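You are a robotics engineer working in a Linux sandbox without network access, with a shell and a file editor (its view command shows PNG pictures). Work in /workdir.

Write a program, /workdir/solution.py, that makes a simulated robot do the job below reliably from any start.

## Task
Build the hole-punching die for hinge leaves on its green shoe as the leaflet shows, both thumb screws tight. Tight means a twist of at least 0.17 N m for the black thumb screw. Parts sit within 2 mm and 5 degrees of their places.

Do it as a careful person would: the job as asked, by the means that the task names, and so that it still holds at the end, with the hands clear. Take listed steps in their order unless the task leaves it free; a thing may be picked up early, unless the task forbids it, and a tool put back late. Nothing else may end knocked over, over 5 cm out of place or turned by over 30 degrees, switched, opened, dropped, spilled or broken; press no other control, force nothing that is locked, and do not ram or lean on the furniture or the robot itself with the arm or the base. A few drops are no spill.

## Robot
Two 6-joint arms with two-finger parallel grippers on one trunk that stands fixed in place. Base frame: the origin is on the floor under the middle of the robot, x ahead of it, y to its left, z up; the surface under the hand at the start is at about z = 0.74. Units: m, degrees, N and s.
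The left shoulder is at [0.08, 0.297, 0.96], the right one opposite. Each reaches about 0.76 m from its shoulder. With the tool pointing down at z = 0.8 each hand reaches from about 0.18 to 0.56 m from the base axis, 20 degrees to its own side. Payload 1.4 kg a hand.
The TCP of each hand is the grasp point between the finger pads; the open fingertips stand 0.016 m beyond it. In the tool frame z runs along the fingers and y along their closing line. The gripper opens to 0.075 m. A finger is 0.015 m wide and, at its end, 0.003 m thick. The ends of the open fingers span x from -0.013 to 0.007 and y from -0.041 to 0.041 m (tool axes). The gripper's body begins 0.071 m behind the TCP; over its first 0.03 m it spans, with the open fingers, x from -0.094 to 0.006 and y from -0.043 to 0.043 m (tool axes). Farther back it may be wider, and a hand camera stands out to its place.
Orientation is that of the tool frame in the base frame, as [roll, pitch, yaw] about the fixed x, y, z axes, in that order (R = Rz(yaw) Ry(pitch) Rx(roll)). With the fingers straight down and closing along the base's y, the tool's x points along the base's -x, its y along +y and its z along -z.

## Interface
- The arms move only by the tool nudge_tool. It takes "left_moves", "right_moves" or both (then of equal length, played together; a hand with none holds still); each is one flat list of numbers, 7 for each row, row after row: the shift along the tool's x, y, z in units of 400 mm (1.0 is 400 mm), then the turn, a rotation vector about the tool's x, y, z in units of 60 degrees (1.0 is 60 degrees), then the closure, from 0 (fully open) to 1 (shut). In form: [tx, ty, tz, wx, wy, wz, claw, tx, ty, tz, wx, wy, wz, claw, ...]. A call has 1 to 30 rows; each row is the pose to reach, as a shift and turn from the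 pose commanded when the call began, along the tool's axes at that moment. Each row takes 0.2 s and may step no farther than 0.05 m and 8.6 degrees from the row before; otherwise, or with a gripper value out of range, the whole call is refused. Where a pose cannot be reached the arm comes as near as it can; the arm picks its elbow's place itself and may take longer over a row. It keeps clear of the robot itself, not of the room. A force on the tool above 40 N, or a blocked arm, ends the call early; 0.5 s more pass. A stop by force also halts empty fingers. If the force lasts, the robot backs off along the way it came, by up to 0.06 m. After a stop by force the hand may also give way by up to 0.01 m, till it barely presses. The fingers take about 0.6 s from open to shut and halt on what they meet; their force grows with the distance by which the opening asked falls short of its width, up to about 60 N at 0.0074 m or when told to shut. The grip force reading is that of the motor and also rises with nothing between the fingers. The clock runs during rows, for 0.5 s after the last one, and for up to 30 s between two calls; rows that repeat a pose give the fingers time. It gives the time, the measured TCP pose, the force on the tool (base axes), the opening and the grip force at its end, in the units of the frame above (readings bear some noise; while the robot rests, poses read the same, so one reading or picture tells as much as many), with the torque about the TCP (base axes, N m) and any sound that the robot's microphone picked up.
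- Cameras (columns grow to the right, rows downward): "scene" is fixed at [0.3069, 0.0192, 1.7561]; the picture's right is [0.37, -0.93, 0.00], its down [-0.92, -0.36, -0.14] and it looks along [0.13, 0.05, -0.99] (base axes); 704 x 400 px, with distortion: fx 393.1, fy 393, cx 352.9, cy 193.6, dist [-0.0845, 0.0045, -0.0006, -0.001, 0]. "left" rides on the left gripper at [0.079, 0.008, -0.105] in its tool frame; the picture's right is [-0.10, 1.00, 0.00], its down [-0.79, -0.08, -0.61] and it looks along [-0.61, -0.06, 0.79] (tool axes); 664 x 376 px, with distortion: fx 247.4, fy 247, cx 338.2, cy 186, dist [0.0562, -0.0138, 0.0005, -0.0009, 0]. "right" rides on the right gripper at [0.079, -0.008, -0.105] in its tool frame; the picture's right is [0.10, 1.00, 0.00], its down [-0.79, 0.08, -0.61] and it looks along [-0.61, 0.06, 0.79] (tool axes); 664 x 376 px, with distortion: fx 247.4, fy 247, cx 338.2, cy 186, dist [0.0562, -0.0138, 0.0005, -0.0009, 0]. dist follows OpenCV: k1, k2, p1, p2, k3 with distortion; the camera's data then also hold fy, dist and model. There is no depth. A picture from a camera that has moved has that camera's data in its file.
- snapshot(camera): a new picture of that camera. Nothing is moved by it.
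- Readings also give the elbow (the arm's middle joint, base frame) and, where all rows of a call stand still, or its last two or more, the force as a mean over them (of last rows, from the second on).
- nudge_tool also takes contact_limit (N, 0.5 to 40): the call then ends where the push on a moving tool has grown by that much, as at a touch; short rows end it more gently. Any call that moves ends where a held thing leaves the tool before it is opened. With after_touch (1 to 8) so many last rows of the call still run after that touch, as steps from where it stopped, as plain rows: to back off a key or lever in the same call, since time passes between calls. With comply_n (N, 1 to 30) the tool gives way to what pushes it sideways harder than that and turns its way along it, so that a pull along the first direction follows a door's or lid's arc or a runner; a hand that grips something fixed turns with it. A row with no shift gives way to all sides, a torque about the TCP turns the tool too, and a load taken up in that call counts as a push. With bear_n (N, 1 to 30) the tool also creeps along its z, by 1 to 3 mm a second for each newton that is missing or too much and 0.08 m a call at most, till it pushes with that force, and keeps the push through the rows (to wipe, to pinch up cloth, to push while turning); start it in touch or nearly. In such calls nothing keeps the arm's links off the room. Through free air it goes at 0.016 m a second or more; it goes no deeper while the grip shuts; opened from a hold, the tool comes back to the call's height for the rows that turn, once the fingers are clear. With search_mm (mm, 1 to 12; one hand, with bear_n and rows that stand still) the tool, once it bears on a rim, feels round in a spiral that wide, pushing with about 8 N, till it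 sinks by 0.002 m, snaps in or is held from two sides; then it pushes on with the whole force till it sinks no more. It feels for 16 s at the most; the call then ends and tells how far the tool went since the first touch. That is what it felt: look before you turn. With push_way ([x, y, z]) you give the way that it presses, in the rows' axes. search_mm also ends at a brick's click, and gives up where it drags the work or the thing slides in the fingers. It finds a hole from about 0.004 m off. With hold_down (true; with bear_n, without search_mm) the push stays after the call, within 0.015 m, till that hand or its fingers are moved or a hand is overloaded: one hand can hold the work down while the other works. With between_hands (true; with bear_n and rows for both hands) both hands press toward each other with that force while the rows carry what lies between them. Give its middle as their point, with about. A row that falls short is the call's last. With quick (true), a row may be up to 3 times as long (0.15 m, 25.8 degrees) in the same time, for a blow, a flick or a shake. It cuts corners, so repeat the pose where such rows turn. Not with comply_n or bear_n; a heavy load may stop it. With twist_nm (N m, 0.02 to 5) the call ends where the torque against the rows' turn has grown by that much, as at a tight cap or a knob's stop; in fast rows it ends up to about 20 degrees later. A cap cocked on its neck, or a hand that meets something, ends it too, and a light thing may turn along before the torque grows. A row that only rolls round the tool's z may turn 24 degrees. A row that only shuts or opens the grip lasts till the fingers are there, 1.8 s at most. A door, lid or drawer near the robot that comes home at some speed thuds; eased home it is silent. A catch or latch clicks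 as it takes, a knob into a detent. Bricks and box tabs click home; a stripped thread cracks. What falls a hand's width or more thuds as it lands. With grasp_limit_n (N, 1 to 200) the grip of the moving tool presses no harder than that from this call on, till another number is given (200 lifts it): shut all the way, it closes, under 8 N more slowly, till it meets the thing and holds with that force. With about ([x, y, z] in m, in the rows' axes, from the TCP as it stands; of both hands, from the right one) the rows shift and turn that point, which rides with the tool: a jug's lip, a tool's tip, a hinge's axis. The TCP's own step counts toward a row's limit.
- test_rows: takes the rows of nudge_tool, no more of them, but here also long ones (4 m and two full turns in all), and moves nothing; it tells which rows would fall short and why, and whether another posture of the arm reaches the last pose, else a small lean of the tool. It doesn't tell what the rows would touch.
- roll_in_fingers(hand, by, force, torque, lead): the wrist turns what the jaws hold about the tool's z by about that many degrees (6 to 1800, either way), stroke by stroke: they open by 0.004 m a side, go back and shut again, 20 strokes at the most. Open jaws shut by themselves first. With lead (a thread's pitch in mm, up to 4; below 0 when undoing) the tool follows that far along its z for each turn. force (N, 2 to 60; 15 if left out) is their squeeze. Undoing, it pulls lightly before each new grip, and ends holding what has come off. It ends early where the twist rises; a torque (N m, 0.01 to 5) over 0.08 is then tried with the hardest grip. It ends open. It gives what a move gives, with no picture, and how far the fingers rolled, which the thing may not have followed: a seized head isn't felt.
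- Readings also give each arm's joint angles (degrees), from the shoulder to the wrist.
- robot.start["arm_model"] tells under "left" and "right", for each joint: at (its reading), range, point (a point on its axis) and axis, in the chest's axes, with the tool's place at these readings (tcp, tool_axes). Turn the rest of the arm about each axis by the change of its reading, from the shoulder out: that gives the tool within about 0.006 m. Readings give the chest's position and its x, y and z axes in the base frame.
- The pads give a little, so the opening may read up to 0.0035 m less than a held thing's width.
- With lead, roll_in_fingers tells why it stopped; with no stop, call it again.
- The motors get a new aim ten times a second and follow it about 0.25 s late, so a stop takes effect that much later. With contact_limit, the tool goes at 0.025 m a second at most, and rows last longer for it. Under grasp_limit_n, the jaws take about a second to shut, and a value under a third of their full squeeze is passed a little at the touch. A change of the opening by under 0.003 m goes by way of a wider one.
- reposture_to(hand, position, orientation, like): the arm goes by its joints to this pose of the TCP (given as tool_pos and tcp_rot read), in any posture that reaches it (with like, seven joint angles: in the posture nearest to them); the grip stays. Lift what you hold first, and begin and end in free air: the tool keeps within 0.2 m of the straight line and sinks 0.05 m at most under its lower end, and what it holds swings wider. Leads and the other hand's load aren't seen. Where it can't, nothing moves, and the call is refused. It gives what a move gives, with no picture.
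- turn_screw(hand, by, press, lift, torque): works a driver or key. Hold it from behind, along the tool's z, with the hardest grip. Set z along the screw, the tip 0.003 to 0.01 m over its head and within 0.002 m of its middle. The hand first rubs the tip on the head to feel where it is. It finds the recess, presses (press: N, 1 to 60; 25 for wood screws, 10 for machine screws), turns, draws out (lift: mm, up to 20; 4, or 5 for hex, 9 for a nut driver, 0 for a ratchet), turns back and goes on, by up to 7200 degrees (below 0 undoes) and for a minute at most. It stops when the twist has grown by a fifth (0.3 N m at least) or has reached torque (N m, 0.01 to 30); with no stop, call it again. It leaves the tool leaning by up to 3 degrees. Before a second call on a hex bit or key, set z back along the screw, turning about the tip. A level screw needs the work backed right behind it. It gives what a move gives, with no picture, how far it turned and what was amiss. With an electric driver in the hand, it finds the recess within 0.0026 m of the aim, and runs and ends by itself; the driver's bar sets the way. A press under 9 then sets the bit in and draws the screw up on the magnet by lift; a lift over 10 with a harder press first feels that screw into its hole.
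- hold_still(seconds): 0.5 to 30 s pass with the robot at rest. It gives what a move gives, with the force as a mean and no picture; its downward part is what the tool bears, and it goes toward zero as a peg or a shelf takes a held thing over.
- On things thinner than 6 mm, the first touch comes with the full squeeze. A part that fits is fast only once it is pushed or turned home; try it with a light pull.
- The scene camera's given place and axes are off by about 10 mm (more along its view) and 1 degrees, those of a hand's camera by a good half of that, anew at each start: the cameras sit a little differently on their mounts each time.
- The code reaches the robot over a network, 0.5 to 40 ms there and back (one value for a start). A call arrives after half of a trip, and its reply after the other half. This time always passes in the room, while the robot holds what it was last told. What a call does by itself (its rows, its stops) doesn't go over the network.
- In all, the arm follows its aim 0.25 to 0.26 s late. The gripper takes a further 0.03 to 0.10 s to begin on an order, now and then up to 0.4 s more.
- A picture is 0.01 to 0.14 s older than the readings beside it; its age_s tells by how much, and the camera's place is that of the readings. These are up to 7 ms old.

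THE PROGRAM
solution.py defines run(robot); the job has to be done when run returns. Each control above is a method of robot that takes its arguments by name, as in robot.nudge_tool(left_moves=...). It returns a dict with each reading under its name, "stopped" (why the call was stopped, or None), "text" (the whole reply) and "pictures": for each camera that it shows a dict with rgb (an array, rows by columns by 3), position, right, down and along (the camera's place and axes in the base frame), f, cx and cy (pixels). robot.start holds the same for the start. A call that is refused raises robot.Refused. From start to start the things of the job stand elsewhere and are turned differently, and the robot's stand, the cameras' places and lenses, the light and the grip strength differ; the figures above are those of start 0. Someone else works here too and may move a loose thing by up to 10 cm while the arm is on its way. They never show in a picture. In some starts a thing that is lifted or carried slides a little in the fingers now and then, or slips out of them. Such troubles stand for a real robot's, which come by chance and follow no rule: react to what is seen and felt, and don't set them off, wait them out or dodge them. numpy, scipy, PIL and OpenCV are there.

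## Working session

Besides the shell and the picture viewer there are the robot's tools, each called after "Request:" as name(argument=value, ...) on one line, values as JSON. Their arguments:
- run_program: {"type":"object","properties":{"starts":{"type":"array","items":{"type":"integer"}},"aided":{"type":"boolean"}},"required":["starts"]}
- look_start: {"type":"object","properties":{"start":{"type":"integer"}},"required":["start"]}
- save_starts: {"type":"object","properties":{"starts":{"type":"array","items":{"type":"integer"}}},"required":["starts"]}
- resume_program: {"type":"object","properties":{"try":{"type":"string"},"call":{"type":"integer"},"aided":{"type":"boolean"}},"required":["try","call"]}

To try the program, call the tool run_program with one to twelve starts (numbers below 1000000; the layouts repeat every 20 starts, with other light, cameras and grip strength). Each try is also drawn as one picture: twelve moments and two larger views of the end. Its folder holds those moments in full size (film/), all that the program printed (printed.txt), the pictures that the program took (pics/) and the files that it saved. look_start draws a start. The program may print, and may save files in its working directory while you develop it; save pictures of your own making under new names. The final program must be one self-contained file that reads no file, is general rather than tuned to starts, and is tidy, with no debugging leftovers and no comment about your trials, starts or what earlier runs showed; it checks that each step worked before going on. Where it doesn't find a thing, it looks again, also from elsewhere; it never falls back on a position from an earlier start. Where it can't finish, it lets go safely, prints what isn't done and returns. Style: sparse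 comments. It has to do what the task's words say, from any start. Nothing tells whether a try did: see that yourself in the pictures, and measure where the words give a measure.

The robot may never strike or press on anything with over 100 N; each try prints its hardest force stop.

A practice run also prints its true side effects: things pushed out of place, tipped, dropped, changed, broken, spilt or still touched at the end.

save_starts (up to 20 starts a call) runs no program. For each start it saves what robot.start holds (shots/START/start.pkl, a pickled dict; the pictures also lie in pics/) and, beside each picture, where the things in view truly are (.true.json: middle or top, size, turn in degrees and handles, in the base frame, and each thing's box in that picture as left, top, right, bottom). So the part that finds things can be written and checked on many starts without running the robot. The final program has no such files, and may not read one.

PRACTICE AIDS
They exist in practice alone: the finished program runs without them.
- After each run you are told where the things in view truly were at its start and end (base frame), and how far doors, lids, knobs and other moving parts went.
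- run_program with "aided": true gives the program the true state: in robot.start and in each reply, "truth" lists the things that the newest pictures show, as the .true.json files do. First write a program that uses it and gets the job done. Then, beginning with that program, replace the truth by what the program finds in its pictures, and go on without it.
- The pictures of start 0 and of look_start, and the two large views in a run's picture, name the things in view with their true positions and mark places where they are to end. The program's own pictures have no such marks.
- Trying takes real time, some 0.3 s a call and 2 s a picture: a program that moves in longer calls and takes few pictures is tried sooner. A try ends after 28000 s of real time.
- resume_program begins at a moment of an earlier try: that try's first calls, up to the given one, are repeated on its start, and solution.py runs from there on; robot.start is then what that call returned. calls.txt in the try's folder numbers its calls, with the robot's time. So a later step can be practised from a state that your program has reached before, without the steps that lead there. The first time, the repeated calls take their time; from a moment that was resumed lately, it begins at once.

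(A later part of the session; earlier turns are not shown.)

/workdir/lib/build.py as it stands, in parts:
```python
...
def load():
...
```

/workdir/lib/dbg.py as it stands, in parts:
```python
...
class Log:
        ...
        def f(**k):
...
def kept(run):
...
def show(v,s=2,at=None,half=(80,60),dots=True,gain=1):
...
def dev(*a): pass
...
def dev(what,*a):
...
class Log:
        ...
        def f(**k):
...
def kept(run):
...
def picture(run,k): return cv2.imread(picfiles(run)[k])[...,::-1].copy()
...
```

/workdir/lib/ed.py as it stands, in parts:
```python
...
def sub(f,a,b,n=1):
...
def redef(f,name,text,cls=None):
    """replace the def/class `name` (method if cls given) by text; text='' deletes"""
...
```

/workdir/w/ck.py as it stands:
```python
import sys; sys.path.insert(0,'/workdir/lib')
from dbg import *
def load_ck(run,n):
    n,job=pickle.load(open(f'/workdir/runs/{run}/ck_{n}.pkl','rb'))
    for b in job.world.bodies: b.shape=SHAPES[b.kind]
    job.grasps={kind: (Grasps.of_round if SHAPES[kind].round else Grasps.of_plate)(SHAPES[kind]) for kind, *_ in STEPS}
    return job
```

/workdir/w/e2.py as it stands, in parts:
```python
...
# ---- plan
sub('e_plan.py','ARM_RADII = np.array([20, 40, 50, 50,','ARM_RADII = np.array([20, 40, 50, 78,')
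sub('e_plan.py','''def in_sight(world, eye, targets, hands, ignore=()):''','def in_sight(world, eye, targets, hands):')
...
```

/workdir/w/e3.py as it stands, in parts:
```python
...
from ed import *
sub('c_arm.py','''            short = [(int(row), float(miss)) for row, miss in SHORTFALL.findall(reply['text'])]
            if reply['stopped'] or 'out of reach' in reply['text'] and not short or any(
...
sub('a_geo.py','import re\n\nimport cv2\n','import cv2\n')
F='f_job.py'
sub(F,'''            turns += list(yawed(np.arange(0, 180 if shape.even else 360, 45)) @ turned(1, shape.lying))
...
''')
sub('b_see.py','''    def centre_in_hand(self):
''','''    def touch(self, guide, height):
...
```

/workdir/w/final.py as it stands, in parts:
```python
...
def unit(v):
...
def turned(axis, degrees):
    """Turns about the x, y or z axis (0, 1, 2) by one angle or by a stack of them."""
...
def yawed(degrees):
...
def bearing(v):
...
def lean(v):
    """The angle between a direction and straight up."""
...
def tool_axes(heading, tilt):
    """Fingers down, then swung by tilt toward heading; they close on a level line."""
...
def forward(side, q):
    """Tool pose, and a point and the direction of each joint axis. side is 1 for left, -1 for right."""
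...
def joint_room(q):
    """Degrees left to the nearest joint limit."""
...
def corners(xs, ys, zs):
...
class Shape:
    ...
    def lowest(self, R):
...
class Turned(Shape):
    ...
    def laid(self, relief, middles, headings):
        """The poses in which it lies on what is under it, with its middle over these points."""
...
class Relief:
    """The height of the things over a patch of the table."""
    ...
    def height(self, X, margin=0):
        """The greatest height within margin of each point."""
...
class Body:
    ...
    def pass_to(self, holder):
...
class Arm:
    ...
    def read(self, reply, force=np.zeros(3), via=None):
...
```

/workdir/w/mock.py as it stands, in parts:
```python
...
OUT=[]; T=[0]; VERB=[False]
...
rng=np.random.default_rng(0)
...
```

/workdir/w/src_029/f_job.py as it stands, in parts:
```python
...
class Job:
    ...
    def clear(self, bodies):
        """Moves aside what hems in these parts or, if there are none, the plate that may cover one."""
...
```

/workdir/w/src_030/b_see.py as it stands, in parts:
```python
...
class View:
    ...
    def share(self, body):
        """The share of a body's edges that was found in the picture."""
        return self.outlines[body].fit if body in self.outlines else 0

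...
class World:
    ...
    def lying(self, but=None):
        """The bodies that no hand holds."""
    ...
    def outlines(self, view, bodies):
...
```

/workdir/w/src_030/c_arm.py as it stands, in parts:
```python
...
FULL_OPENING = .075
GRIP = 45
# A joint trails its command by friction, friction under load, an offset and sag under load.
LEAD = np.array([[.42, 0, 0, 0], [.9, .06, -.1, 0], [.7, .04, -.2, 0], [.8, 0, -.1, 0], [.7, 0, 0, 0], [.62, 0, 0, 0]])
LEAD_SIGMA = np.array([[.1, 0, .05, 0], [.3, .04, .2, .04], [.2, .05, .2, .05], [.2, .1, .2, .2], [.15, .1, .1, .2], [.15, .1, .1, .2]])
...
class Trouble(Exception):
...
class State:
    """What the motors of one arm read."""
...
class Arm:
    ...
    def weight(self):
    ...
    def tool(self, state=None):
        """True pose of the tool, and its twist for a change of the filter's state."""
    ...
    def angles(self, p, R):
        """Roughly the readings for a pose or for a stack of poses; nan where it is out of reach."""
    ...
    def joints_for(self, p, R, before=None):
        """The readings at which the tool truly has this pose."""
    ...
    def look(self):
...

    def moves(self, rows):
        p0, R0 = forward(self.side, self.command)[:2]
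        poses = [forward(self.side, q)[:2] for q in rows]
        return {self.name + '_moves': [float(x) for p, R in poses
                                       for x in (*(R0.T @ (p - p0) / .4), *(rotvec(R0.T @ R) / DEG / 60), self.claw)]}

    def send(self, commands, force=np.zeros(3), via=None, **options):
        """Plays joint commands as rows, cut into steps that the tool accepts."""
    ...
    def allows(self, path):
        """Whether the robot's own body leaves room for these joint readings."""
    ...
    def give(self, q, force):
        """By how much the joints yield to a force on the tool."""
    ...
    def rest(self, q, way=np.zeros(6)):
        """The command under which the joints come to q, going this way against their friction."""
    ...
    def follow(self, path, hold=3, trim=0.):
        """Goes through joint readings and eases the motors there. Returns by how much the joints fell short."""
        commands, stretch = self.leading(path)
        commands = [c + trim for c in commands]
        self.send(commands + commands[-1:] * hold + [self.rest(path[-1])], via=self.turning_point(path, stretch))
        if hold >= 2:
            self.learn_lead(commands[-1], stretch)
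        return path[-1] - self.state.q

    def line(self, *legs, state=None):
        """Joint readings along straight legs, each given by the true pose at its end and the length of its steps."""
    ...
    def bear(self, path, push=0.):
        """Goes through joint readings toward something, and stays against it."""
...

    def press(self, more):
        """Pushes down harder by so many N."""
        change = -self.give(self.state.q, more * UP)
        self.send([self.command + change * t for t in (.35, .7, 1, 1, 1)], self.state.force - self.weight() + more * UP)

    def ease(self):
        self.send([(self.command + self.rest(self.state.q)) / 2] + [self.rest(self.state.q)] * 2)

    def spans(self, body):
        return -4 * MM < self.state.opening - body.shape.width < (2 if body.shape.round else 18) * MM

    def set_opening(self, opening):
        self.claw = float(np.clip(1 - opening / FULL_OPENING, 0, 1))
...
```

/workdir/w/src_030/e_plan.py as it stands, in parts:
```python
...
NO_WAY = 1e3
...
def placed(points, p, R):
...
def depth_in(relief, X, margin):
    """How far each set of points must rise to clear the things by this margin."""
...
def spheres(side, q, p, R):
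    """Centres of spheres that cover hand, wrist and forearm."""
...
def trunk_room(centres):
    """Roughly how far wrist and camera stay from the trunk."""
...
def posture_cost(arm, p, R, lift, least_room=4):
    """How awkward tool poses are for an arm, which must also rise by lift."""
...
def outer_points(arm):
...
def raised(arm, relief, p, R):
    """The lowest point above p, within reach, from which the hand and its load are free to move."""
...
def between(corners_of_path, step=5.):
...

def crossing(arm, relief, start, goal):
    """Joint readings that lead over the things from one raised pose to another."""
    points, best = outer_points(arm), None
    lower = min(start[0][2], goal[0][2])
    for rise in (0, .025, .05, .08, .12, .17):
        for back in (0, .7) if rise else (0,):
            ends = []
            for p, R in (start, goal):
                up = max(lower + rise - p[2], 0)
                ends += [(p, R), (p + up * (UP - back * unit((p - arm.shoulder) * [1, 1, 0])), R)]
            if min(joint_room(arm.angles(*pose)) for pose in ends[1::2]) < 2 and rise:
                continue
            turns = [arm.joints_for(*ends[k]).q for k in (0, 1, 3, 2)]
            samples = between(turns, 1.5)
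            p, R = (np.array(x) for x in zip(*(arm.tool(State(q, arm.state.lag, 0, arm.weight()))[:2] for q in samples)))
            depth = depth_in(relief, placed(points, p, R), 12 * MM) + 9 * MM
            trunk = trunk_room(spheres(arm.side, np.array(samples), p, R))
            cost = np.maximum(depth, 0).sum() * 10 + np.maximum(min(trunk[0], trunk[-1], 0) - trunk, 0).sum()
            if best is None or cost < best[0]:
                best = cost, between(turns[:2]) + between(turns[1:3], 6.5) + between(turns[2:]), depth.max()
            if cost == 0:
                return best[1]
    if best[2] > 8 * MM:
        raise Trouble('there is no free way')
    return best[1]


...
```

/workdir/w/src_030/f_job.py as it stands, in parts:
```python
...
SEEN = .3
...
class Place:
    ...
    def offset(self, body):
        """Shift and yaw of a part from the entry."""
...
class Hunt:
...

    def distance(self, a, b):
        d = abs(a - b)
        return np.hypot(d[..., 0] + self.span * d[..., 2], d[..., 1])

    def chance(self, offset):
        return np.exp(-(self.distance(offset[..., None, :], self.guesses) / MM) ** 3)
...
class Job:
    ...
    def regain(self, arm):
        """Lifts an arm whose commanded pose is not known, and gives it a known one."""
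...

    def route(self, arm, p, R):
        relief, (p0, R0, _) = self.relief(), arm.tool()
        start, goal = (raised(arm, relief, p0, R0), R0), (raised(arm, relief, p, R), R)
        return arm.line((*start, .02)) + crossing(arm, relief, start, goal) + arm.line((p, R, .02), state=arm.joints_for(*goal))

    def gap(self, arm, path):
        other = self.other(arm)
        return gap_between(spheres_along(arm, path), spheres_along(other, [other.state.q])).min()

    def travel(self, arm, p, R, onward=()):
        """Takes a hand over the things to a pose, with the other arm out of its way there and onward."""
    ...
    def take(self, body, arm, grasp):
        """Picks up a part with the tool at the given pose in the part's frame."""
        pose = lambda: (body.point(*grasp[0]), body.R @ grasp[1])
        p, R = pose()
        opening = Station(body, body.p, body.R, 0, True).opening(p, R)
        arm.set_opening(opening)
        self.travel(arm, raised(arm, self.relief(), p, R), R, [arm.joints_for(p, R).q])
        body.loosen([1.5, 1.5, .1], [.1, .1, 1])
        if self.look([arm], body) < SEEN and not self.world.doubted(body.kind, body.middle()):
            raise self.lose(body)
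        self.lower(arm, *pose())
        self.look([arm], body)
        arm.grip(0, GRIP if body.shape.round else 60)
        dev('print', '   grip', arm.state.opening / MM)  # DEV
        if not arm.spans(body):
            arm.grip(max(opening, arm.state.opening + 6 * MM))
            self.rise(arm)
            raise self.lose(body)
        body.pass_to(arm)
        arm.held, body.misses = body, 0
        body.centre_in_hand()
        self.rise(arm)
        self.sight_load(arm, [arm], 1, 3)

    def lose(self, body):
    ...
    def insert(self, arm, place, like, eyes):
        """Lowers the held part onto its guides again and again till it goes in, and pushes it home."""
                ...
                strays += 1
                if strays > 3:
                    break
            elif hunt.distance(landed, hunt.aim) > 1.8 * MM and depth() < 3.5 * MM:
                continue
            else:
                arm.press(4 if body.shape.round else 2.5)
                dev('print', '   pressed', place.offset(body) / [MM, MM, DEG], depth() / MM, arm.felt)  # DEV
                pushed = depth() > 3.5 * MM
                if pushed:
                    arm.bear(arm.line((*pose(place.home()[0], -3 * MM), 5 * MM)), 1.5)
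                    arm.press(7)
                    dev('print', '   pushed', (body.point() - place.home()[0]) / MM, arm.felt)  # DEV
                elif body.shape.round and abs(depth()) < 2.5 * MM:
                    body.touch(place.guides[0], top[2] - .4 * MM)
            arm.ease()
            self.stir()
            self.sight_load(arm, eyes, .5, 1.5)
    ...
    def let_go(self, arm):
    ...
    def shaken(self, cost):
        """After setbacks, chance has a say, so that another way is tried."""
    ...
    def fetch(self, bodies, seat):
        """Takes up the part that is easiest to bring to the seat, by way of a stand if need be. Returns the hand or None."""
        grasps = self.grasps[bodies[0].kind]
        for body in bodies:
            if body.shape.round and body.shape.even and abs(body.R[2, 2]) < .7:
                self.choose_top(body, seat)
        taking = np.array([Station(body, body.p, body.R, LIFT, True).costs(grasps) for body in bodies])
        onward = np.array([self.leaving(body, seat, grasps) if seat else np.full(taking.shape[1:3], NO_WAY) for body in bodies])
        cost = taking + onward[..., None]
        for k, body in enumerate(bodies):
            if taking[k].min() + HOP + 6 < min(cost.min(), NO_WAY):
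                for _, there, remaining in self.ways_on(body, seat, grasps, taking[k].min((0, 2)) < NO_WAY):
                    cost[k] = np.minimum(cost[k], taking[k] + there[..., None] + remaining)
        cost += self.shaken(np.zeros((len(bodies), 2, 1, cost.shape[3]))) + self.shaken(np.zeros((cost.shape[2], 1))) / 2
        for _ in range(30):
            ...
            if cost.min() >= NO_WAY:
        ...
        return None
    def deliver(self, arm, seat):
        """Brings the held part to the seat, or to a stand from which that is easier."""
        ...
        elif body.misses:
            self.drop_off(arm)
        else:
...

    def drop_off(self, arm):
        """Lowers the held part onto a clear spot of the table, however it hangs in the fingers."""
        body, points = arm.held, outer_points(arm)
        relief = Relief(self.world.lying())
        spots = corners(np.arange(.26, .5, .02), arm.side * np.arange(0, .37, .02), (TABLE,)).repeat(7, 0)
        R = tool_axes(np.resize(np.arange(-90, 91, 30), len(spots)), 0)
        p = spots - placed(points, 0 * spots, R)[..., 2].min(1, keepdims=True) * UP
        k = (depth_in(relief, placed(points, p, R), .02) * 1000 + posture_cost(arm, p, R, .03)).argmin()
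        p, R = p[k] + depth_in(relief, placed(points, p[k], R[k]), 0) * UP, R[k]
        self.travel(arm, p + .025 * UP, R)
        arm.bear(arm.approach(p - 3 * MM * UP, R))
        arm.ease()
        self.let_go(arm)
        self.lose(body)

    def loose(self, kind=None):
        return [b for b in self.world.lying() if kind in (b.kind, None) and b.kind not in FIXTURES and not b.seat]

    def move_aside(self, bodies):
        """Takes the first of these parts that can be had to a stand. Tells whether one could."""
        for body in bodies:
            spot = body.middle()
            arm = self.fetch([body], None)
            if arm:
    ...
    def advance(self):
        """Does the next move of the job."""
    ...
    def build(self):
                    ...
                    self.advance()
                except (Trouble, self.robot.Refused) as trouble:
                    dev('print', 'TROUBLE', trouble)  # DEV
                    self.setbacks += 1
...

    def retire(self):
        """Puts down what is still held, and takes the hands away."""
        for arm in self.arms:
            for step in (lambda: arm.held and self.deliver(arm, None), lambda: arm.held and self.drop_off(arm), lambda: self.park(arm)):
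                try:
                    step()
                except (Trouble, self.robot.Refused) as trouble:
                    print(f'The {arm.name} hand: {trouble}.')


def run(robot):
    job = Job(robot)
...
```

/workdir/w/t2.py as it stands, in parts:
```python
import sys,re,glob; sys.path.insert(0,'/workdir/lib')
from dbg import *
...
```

```bash
cd /workdir; cat lib/ed.py; cat > w/e1.py <<'E'
import sys; sys.path.insert(0,'/workdir/lib')
from ed import *
# ---- arm
sub('c_arm.py',"GRIP = 45\n","GRIP = 45\nMOST_LEAD = .085\n")
sub('c_arm.py',"""        if hold >= 2:
            self.learn_lead""","""        if not self.adrift and self.distance(path[-1], self.state.q) > .02:
            self.ease()
            raise Trouble('the hand has met something')
        if hold >= 2:
            self.learn_lead""")
sub('c_arm.py',"""    def moves(self, rows):
""","""    def distance(self, a, b):
        return norm(forward(self.side, a)[0] - forward(self.side, b)[0])

    def moves(self, rows):
""")
redef('c_arm.py','press','''    def press(self, more):
        """Pushes down harder by so many N, as far as the command may lead the soft joints."""
        change = -self.give(self.state.q, UP)
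        more = np.clip((MOST_LEAD - self.distance(self.command, self.state.q)) / self.distance(self.command + change, self.command), 0, more)
        self.send([self.command + change * more * t for t in (.35, .7, 1, 1, 1)], self.state.force - self.weight() + more * UP)

    def sway(self, push):
        """Keeps pushing down and leans round in a circle, so that a part slides down a chamfer in spite of friction."""
        middle = self.rest(self.state.q) - self.give(self.state.q, push * UP)
        forces = yawed(np.arange(14) * 60)[..., 0] * np.interp(np.arange(14), (0, 4, 10, 13), (1, 2.5, 3, 0))[:, None]
        self.send([middle + self.give(self.state.q, force) for force in forces] + [middle] * 2, push * UP)
''','Arm')
# ---- plan
redef('e_plan.py','raised','''def raised(arm, relief, p, R, gap=.012):
    """The lowest point above p, within reach, at which the hand and its load clear the things by a gap."""
    rise = depth_in(relief, placed(outer_points(arm), p, R), 9 * MM + gap / 2) + gap
    rises = np.linspace(np.clip(rise, 0, .2), 0, 12)
    reached = joint_room(arm.angles(p + np.outer(rises, UP), np.tile(R, (12, 1, 1)))) > 2
    return p + UP * rises[reached.argmax()] * reached.any()


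def way_out(arm, relief, p, R):
    """p, or a point beside it if the reach ends there below the tops of things."""
    shifts = .035 * corners((0, -1, 1), (0, -1, 1), (0, .5, 1))
    cost = sum(np.maximum(depth_in(relief, placed(outer_points(arm), p + t * shifts, R), t * 12 * MM) + 4 * MM, 0) for t in (.25, .5, 1))
    cost[1:] += MM + NO_WAY * (joint_room(arm.angles(p + shifts, np.tile(R, (len(shifts), 1, 1)))) < 2)[1:]
    return p + shifts[cost.argmin()]
''')
redef('e_plan.py','crossing','''def crossing(arm, relief, start, goal, gap):
    """Joint readings that lead over the things from one raised pose to another; slowly if the gap cannot be kept."""
    points, ways = outer_points(arm), []
    lower = min(start[0][2], goal[0][2])
    for rise, back in [(0, 0)] + [(rise, back) for rise in (.025, .05, .08, .11, .14, .18) for back in (0, .7)]:
        ends = []
        for p, R in (start, goal):
            up = max(lower + rise - p[2], 0)
            ends += [(p, R), (p + up * (UP - back * unit((p - arm.shoulder) * [1, 1, 0])), R)]
        if rise and min(joint_room(arm.angles(*pose)) for pose in ends[1::2]) < 2:
            continue
        turns = [arm.joints_for(*ends[k]).q for k in (0, 1, 3, 2)]
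        samples = between(turns, 1.5)
        p, R = (np.array(x) for x in zip(*(arm.tool(State(q, arm.state.lag, 0, arm.weight()))[:2] for q in samples)))
        X, trunk = placed(points, p, R), trunk_room(spheres(arm.side, np.array(samples), p, R))
        near, close = depth_in(relief, X, 6 * MM + gap / 2) + gap - 3 * MM, depth_in(relief, X, 12 * MM) + 12 * MM
        cost = np.maximum([near, 20 * close, (min(trunk[0], trunk[-1], 0) - trunk) / 10], 0).sum()
        if close.max() < 11 * MM:
            speed = np.interp(near.max(), (2 * MM, 12 * MM), (6.5, 2.5))
            ways.append((cost, between(turns[:2]) + turns[1:2] + between(turns[1:3], speed) + between(turns[2:])))
            if cost == 0:
                break
    if not ways:
        raise Trouble('there is no free way')
    return min(ways, key=lambda way: way[0])[1]
''')
# ---- job
redef('f_job.py','route','''    def route(self, arm, p, R):
        relief, (p0, R0, _) = self.relief(), arm.tool()
        gap = .025 + .1 * (arm.held.shape.reach if arm.held else 0)
        top = raised(arm, relief, p0, R0, gap)
        start, goal = (way_out(arm, relief, top, R0), R0), (raised(arm, relief, p, R, gap), R)
        path = arm.line((top, R0, .02), (*start, .01)) + crossing(arm, relief, start, goal, gap)
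        return path + arm.line((p, R, .02), state=arm.joints_for(*goal))
''','Job')
sub('b_see.py',"""        \"\"\"The share of a body's edges that was found in the picture.\"\"\"
        return self.outlines[body].fit if body in self.outlines else 0""","""        \"\"\"The share of a body's edges that was found in the picture, or -1 if it should not show.\"\"\"
        return self.outlines[body].fit if body in self.outlines else -1""")
sub('f_job.py',"if self.look([arm], body) < SEEN and not self.world.doubted","if 0 <= self.look([arm], body) < SEEN and not self.world.doubted")
sub('f_job.py',"""                pushed = depth() > 3.5 * MM
""","""                if not body.shape.round and depth() < 3.5 * MM:
                    arm.sway(4)
                    dev('print', '   swayed', place.offset(body) / [MM, MM, DEG], depth() / MM, arm.felt)  # DEV
                pushed = depth() > 3.5 * MM
""")
sub('f_job.py',"""        cost += self.shaken(np.zeros((len(bodies), 2, 1""","""        if self.setbacks > 1:
            cost = np.minimum(cost, taking + NO_WAY / 4)
        cost += self.shaken(np.zeros((len(bodies), 2, 1""")
redef('f_job.py','drop_off','''    def drop_off(self, arm):
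        """Lays the held part on a clear spot of the table, as flat as the way it hangs in the fingers allows."""
        body, points = arm.held, outer_points(arm)
        relief = Relief(self.world.lying())
        x, y, heading, tilt = (a.ravel() for a in np.meshgrid(np.arange(.26, .5, .03), arm.side * np.arange(0, .37, .03),
                                                              np.arange(-90, 91, 30), (-30, -15, 0, 20, 40)))
        R = tool_axes(heading, tilt)
        p = np.c_[x, y, TABLE - (R[:, 2] @ points.T).min(1)]
        upright, fall = (R @ body.R)[:, 2, 2], (p + R @ body.p)[:, 2] + body.shape.lowest(R @ body.R) - TABLE
        cost = depth_in(relief, placed(points, p, R), .02) * 1000 + posture_cost(arm, p, R, .03) + 300 * fall
        k = (cost + 20 * (abs(upright) if body.shape.round else 1 - upright)).argmin()
        self.travel(arm, raised(arm, relief, p[k], R[k], .025), R[k])
        self.set_down(arm)

    def set_down(self, arm):
        """Lowers the held part onto whatever is under it, and lets go."""
        body, (p, R, _) = arm.held, arm.tool()
        depth = depth_in(Relief(self.world.lying()), placed(outer_points(arm), p, R), 0)
        arm.bear(arm.line((p + min(depth - 3 * MM, 0) * UP, R, 6 * MM)))
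        arm.ease()
        self.let_go(arm)
        self.lose(body)
''','Job')
sub('f_job.py',"""                except (Trouble, self.robot.Refused) as trouble:
                    dev('print', 'TROUBLE', trouble)""","""                except (Trouble, self.robot.Refused, ValueError) as trouble:
                    dev('print', 'TROUBLE', type(trouble).__name__[:4] * (type(trouble) is not Trouble), trouble)""")
redef('f_job.py','retire','''    def retire(self):
        """Puts down what is still held, and takes the hands away."""
        for arm in self.arms:
            for step in (self.check_load, lambda arm: self.deliver(arm, None), self.drop_off, self.set_down, self.park):
                try:
                    if arm.held or step == self.park:
                        self.regain(arm)
                        step(arm)
                except (Trouble, self.robot.Refused, ValueError) as trouble:
                    print(f'The {arm.name} hand: {trouble}.')
''','Job')
E
python w/e1.py; grep -n "\.share(" src/*.py; grep -n "self.look(" src/*.py; cat w/mock.py
```

```text
import re
def sub(f,a,b,n=1):
    f='/workdir/src/'+f; s=open(f).read(); assert s.count(a)>=1,(f,a); assert n==0 or s.count(a)==1,('many',a); open(f,'w').write(s.replace(a,b))
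def redef(f,name,text,cls=None):
    """replace the def/class `name` (method if cls given) by text; text='' deletes"""
    f='/workdir/src/'+f; L=open(f).read().split('\n'); ind='    ' if cls else ''
    start=next(i for i,l in enumerate(L) if re.match(r'class %s\b'%cls,l)) if cls else 0
    i=next(i for i in range(start,len(L)) if re.match(ind+r'(def|class) %s\b'%name,L[i]))
    j=i+1
    while j<len(L) and (not L[j].strip() or L[j].startswith(ind+' ')): j+=1
    k=j
    while not L[k-1].strip(): k-=1
    new=text.strip('\n').split('\n') if text else []
    open(f,'w').write('\n'.join(L[:i]+new+(L[k:] if text else L[j:])))
src/f_job.py:222:        return max(view.share(focus) for view in views)
src/f_job.py:393:        if 0 <= self.look([arm], body) < SEEN and not self.world.doubted(body.kind, body.middle()):
src/f_job.py:396:        self.look([arm], body)
src/f_job.py:429:            if self.look(eyes, arm.held) > SEEN + .1:
src/f_job.py:524:        share = self.look(eyes, body)
src/f_job.py:552:        if self.look(eyes, body) < SEEN + .1 or abs(body.R[2, 2]) < .7:
src/f_job.py:623:            if self.look([arm], screw) > SEEN:
# kinematic mock of the robot: checks the planner on all layouts
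import sys; sys.path.insert(0,'/workdir/w')
from map import *
import dbg
class Rb:
    start=pickle.load(open('/workdir/shots/0/start.pkl','rb'))
    class Refused(Exception): pass
OUT=[]; T=[0]; VERB=[False]
def mdev(what,*a):
    if what=='print' and VERB[0]: print('%4.0f'%T[0],' '.join(map(fmt,a)))
    if what!='print': return
    if a[0]=='TAKE': OUT.append('%s%s:%.0f'%(a[1].kind[:2]+'P'*('plate' in a[1].kind),'LR'[a[3]],a[5]))
    if a[0]==' PUT cost': OUT.append('>%.0f'%a[1] if a[2] is True else '>stand(%.2f,%.2f)'%tuple(a[2][:2]))
    if a[0]=='TROUBLE': OUT.append('!'+str(a[1]))
    if a[0]=='SWING': OUT.append('swing%s:%d/%.0f'%('LR'[a[1]],a[3],a[2]))
M.dev=mdev
def send(s,commands,force=np.zeros(3),via=None,**o):
    T[0]+=.2*len(commands)+.5
    if joint_room(np.array(commands)).min()<-2: s.adrift=True; raise Trouble('the arm fell short')
    if o.get('check',True):
        rel=Relief(s.world.lying(),cell=2*MM) if len(commands)>8 else None
        if rel is not None:
            pts=np.vstack([HAND_POINTS]); d=max(depth_in(rel,placed(pts,*s.tool(State(q,np.zeros(6),0,np.zeros(3)))[:2]),0) for q in commands[::2])
            if d>0: OUT.append('HIT%.0f'%(d/MM))
    s.command=commands[-1]; s.state=State(commands[-1],s.lag_at(commands[-1],via),s.state.opening,s.weight()); s.twist=.5*(s.claw>.99)
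Arm.send=send; Arm.rest=lambda s,q,way=None:q; Arm.give=lambda s,q,f:0*q; Arm.learn_lead=lambda *a:None; Arm.allows=lambda *a:True; Arm.spans=lambda *a:True
def rep(s,q): send(s,[q]); s.adrift=False
Arm.reposture=rep
def grip(s,opening,force=0):
    s.set_opening(opening); s.state.opening=opening or .012; T[0]+=1.5
Arm.grip=grip
Job.look=lambda *a:1
rng=np.random.default_rng(0)
def sight_load(s,arm,eyes,shift,turn):
    b=arm.held; arm.state.opening=b.shape.width
    if shift==1:
        b.R=rot(np.zeros(3))@b.R
        if not b.shape.round:
            if abs(b.R[1,0])>np.cos(6*DEG): pass
        r=turned(1,rng.normal()*2); b.p=PADS+r@(b.p-PADS)+rng.normal(size=3)*[MM,0,.7*MM]; b.R=r@b.R
Job.sight_load=sight_load
def insert(s,arm,place,like,eyes):
    arm.bear(arm.approach(*carrying(arm.held,*place.entry(),like))); arm.bear(arm.line((*carrying(arm.held,*place.home(),like),.005))); T[0]+=8
Job.insert=insert
def sight_screw(s,arm,screw): screw.p[2]=s.shoe.p[2]+SCREW_HOME
Job.sight_screw=sight_screw; Job.stir=lambda *a:None; Job.review=lambda *a:None;  Job.has_dropped_in=lambda *a:False
Body.tie=lambda *a:None
oldput=Job.put
def put(s,arm,place):
    b=arm.held; e=oldput(s,arm,place); p,R=place.home(); b.p=p
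    b.R=R if b.shape.round or b.R[:,1]@R[:,1]>0 else R@yawed(180)
    if b.shape.round and abs(R[2,2])<.7: b.p,b.R=(x[0] for x in b.shape.laid(Relief([]),(b.middle()+rng.normal(size=3)*.003)[None],bearing(R[None,:,2])+rng.normal()*8))
    return e
def centre(s):
    for sc in s.world.all('screw'):
        for a in rng.uniform(0,360,2):
            try: s.nudge(sc,yawed(a)[:,0])
            except Trouble as e: OUT.append('!nudge%.0f'%a)
    s.centred=True
Job.centre=centre
Job.put=put; Job.settle=lambda *a:None
def seek(s,*a):
    if s.traces and len(s.world.all('bush'))<3: s.world.add('bush',[.56,-.14,TABLE],EYE,.5,.5)
    s.traces.clear()
Job.seek=seek
def make(i,seed=0):
    global rng; rng=np.random.default_rng(seed)
    job=Job(Rb); w=job.world; L=layout(i); w.random=np.random.default_rng(seed)
    pil=min([t['centre'] for t in L if t['name']=='guide pillar'],key=lambda c:c[1]); sh=np.array([pil[0]-.03,pil[1]-.295,.762])
    fs=[f for f in sorted(glob.glob('/workdir/w/worlds/*.pkl')) if int(f.split('start')[1][:-4])%20==i]
    found=[b for f in fs for b in pickle.load(open(f,'rb'))]
    job.shoe=w.add('shoe',sh,EYE,.01,.01); w.add('rack',sh+[-.0195,.282,.001],EYE,.01,.01); w.add('tray',sh+[-.01,-.27,-.004],EYE,.01,.01)
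    lf=[b for b in found if b[0]=='leaflet']; w.add(*(lf[0] if lf else ('leaflet',sh+[.215,0,-.022],EYE)),.01,.01)
    for t in L:
        k=NAMES[t['name']]; c=np.array(t['centre']); S=SHAPES[k]
        near=[b for b in found if b[0]==k and norm(b[1]+b[2]@S.centre-c)<.012]
        R=yawed(t['yaw']+90) if 'plate' in k else EYE
        if t['tilt']>2:
            if near: R=rot(unit(swing(UP,near[0][2][:,2]))*t['tilt']*DEG)@R
            else:
                rel=Relief(w.bodies[:3],cell=MM); Rs=[rot(np.r_[np.cos(a),np.sin(a),0]*t['tilt']*DEG)@R for a in np.arange(0,360,5)*DEG]
                R=min(Rs,key=lambda R:depth_in(rel,(S.lines[:,:3]-S.centre)@R.T+c,0))
        w.add(k,c-R@S.centre,R,.5,.5)
    s0=w.all('screw')[0].p; o=[b for b in found if b[0]=='screw' and norm(b[1]-s0)>.02]
    if o: w.add('screw',o[0][1]*[1,1,0]+UP*(TABLE if abs(o[0][1][2]-TABLE)<.003 else o[0][1][2]),EYE,.5,.5)
    else:
        G=corners(np.arange(.25,.6,.01),np.arange(-.4,.4,.01),(TABLE,)); G=G[Relief(w.bodies).height(G,.04)<TABLE+MM]; w.add('screw',G[rng.integers(len(G))],EYE,.5,.5)
    for k in os.environ.get('LAY','').split():
        b=w.all(k)[0]; G=corners(np.arange(.25,.62,.01),np.arange(-.4,.4,.01),(TABLE,)); rel=Relief([x for x in w.bodies if x is not b])
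        G=G[(rel.height(G,b.shape.reach+.01)<TABLE+MM)]; b.p,b.R=(x[0] for x in b.shape.laid(rel,G[rng.integers(len(G))][None],rng.uniform(0,360,1)))
    for a in job.arms:
        a.errors[OFFSET]=rng.normal(size=6)*[1,1,1.3,1.8,1.5,1.5]; a.errors[BASE]=rng.normal(size=6)*.003; a.errors[PLAY]=0
        a.reposture(a.joints_for(*mirrored(a,PARK)).q)
    job.survey=lambda:None
    return job
def one(a):
    i,seed=a; t=time.time(); OUT.clear(); T[0]=0; job=make(i,seed)
    try: job.build(); end='OK'
    except Trouble as e: end='FAIL '+str(e)
    except Exception: end=traceback.format_exc()
    o=' '.join(OUT).replace(' >','>')
    return '%2d %s sim%.0f cpu%.0f %s'%(i,end,T[0],time.time()-t,o)
if __name__=='__main__':
    seed=int(os.environ.get('SEED',0)); A=[(int(x),seed) for x in sys.argv[1:]] or [(i,seed) for i in range(20)]
    if len(A)==1: VERB[0]=bool(os.environ.get('V')); print(one(A[0]))
    else:
        with multiprocessing.Pool(2) as P:
            for o in P.imap(one,A): print(o,flush=True)
```

```bash
cd /workdir; python - <<'E'
import sys; sys.path.insert(0,'/workdir/lib')
from ed import *
sub('f_job.py',"""                        self.regain(arm)
                        step(arm)""","""                        step(arm)""")
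s=open('w/mock.py').read()
s=s.replace("    for a in job.arms:\n        a.errors[OFFSET]","""    for k in os.environ.get('FLIP','').split():
        b=w.all(k)[0]; G=corners(np.arange(.25,.6,.01),np.arange(-.4,.4,.01),(TABLE,)); rel=Relief([x for x in w.bodies if x is not b])
        G=G[(rel.height(G,b.shape.reach+.01)<TABLE+MM)]; b.p,b.R=G[rng.integers(len(G))]+b.shape.height*UP,turned(1,180)
    for a in job.arms:
        a.errors[OFFSET]""")
s=s.replace("def seek(s,*a):","""def lose(s,b):
    OUT.append('dropped%.0f'%lean(b.R[:,2]))
    if b.shape.round: b.p,b.R=(x[0] for x in b.shape.laid(Relief([]),b.middle()[None],bearing(b.R[None,:,2])))
    return Trouble('lost')
Job.lose=lose
def seek(s,*a):""")
open('w/mock.py','w').write(s)
E
cat > w/t3.py <<'E'
from mock import *
from ck import load_ck
for run,n,t in (('030_start69',336,609.8),('030_start64',None,902.4)):
    n=n or max(int(f.split('_')[-1][:-4]) for f in glob.glob(f'/workdir/runs/{run}/ck_*.pkl'))
    job=load_ck(run,n); w=job.world; job.robot=Rb
    r=[r for _,k,r in pickle.load(open(f'/workdir/runs/{run}/log.pkl','rb')) if r.get('t')==t][0]
    v=[v for v in kept(run) if v.side=='right'][-1]
    for a in job.arms: a.read(r); a.command=a.state.q; a.adrift=False
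    b=w.all('punch plate')[0]; b.p,b.R=[x[1:] for x in v.bodies if x[0]=='punch plate'][0]
    arm=job.arms[1]; b.pass_to(arm); arm.held=b
    p,R,_=arm.tool(); rel=job.relief(); top=raised(arm,rel,p,R,.034); print(p,top,way_out(arm,rel,top,R),joint_room(arm.state.q))
    OUT.clear(); t0=time.time()
    for i in range(4):
        try: job.advance()
        except Trouble as e: OUT.append('!'+str(e)); job.setbacks+=1
    print(OUT,time.time()-t0)
E
cd w; python t3.py; FLIP="screw punch" python mock.py 3 7
```

```text
[ 0.51  -0.126  0.856] [ 0.51  -0.126  0.868] [ 0.475 -0.161  0.868] 6.772863622565666
['>stand(0.42,-0.24)', 'puPR:6', '>2', 'puL:4'] 11.65503978729248
[ 0.559 -0.239  0.841] [ 0.559 -0.239  0.852] [ 0.524 -0.274  0.887] 5.08910663645355
['>stand(0.28,-0.32)', 'puPR:6', '>3', 'puR:4'] 10.192976236343384
 3 OK sim904 cpu127 doL:3>1 doR:4>1 diPR:3>1 buR:3>0 buR:5>1 buR:5>1 piL:2>1 piL:6>3 spR:1>2 spR:1>0 puPR:3>1 puR:4>0 puL:6>2 ! ! puL:254>1000 !>1008 dropped105 puL:24>stand(0.37,0.01) puL:15>4 toPR:6>2 scL:4>3 ! ! scL:253>1000 !>1008 dropped105 scR:12>7 swingR:12/7 ! swingR:12/8 swingR:12/8
 7 OK sim954 cpu151 doL:1>0 doL:1>0 diPR:6>1 buL:3>0 buL:3>0 buR:3>0 piL:1>0 piL:1>1 spL:1>0 spL:2>1 puPR:3>1 puL:4>0 puL:4>0 ! ! puR:252>1000 !>1008 dropped103 puR:23>stand(0.28,-0.34) puR:14>stand(0.36,-0.10) puR:13>4 toPR:28>stand(0.28,-0.12) toPR:3>1 scL:2>0 ! ! scL:255>1000 !>1008 dropped104 scL:14>7 swingR:12/7 swingL:12/7
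```

```bash
cd /workdir/w; sed -i "s/OUT.append('!'+str(a\[1\]))/OUT.append('!'+str(a[1])+str(a[2]))/" mock.py; timeout 570 python mock.py 3 4 17 18 14 15 16 1
```

```text
 3 OK sim811 cpu57 doL:3>1 doR:4>1 diPR:3>1 buR:3>0 buR:4>1 buR:5>1 piL:2>1 piL:6>3 spR:1>0 spR:1>0 puPR:3>1 puR:4>2 puL:6>2 puL:7>3 toPR:5>2 scR:2>0 scL:6>3 swingR:12/8 swingR:12/7
 4 OK sim803 cpu51 doL:3>1 doL:5>2 diPR:6>3 buR:3>0 buR:5>1 buR:11>2 piL:2>1 piL:6>3 spR:2>1 spR:1>2 puPR:5>3 puR:4>0 puL:6>2 puL:7>2 toPR:5>3 scR:3>1 scL:6>3 swingR:12/8 swingR:12/9
17 OK sim812 cpu59 doL:1>0 doL:1>0 diPR:12>2 buL:3>0 buL:3>1 buR:4>1 piL:1>0 piL:1>0 spL:1>0 spL:1>0 puPR:7>2 puL:5>1 puL:5>1 puL:8>2 toPR:33>stand(0.34,0.02) toPL:3>2 scL:2>2 scL:3>0 swingL:12/7 swingL:12/8
18 OK sim828 cpu62 doL:1>0 doL:1>1 diPR:3>0 buL:3>0 buL:3>0 buL:3>1 piL:0>0 piL:2>1 spL:1>0 spR:1>0 puPR:2>0 puL:4>0 puL:4>0 puL:25>stand(0.30,-0.16) puR:10>3 toPR:2>0 scL:2>0 scR:2>0 swingR:12/7 swingL:12/7
14 OK sim786 cpu54 doL:1>0 doL:1>0 diPR:8>1 buL:2>0 buL:2>0 buL:3>0 piL:0>0 piL:1>0 spL:1>0 spL:1>0 puPR:5>1 puL:3>1 puL:4>0 puL:5>1 toPL:3>1 scL:2>0 scL:2>0 swingL:12/7 swingL:12/7
15 OK sim816 cpu54 doL:2>1 doL:4>2 diPR:4>1 buR:3>0 buL:4>1 buR:5>1 piL:1>1 piL:4>2 spR:1>0 spR:3>1 puPR:4>1 puR:4>1 puR:4>1 puR:5>1 toPR:4>1 scR:2>0 scL:5>2 swingR:12/7 swingR:12/8
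16 OK sim788 cpu42 doL:1>0 doL:3>1 diPR:3>0 buR:2>0 buR:3>0 buR:4>0 piL:1>0 piL:3>2 spL:1>0 spR:1>0 puPR:3>0 puR:4>0 puR:4>0 puR:6>0 toPR:2>0 scL:2>4 scL:4>2 swingR:12/7 swingR:12/7
 1 OK sim817 cpu64 doL:1>0 doL:1>0 diPR:12>2 buL:4>0 buL:5>1 buL:6>0 piL:1>0 piL:1>0 spL:1>0 spL:2>1 puPR:8>2 puL:4>0 puL:5>1 puL:22>stand(0.28,0.32) puL:9>3 toPL:3>2 scL:2>1 scL:5>2 swingL:12/7 swingL:12/8
```

```bash
cd /workdir; cat solution.py; pgrep -fa python | head; cd w; FLIP="screw punch" timeout 400 python mock.py 3 9
```

```text
import sys; sys.path.insert(0,'/workdir/lib')
from dbg import *
def run(robot): dev_run(robot)
 3 OK sim904 cpu106 doL:3>1 doR:4>1 diPR:3>1 buR:3>0 buR:5>1 buR:5>1 piL:2>1 piL:6>3 spR:1>2 spR:1>0 puPR:3>1 puR:4>0 puL:6>2 !it cannot be reached !it cannot be reached puL:254>1000 !there is no place for the punch as it is held>1008 dropped105 puL:24>stand(0.37,0.01) puL:15>4 toPR:6>2 scL:4>3 !it cannot be reached !it cannot be reached scL:253>1000 !there is no place for the screw as it is held>1008 dropped105 scR:12>7 swingR:12/7 !a pose is out of reach swingR:12/8 swingR:12/8
 9 OK sim918 cpu115 doL:1>0 doL:2>1 diPR:9>1 buL:3>0 buL:3>1 buR:4>0 piL:1>0 piL:2>1 spL:1>0 spL:2>1 puPR:6>2 puL:4>0 puL:7>2 !it cannot be reached !it cannot be reached puL:254>1000 !there is no place for the punch as it is held>1008 dropped103 puL:24>stand(0.34,-0.10) puR:11>stand(0.27,-0.33) puR:11>4 toPL:6>1 scL:3>0 !it cannot be reached !it cannot be reached scR:252>1000 !there is no place for the screw as it is held>1008 dropped104 scR:11>7 swingR:12/8 !a pose is out of reach swingR:12/9 !a pose is out of reach swingR:12/10 !a pose is out of reach swingR:12/12 !a pose is out of reach swingR:12/11 !a pose is out of reach swingR:12/11 !a pose is out of reach swingR:12/11 !a pose is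 out of reach swingL:12/11 swingL:12/8
```

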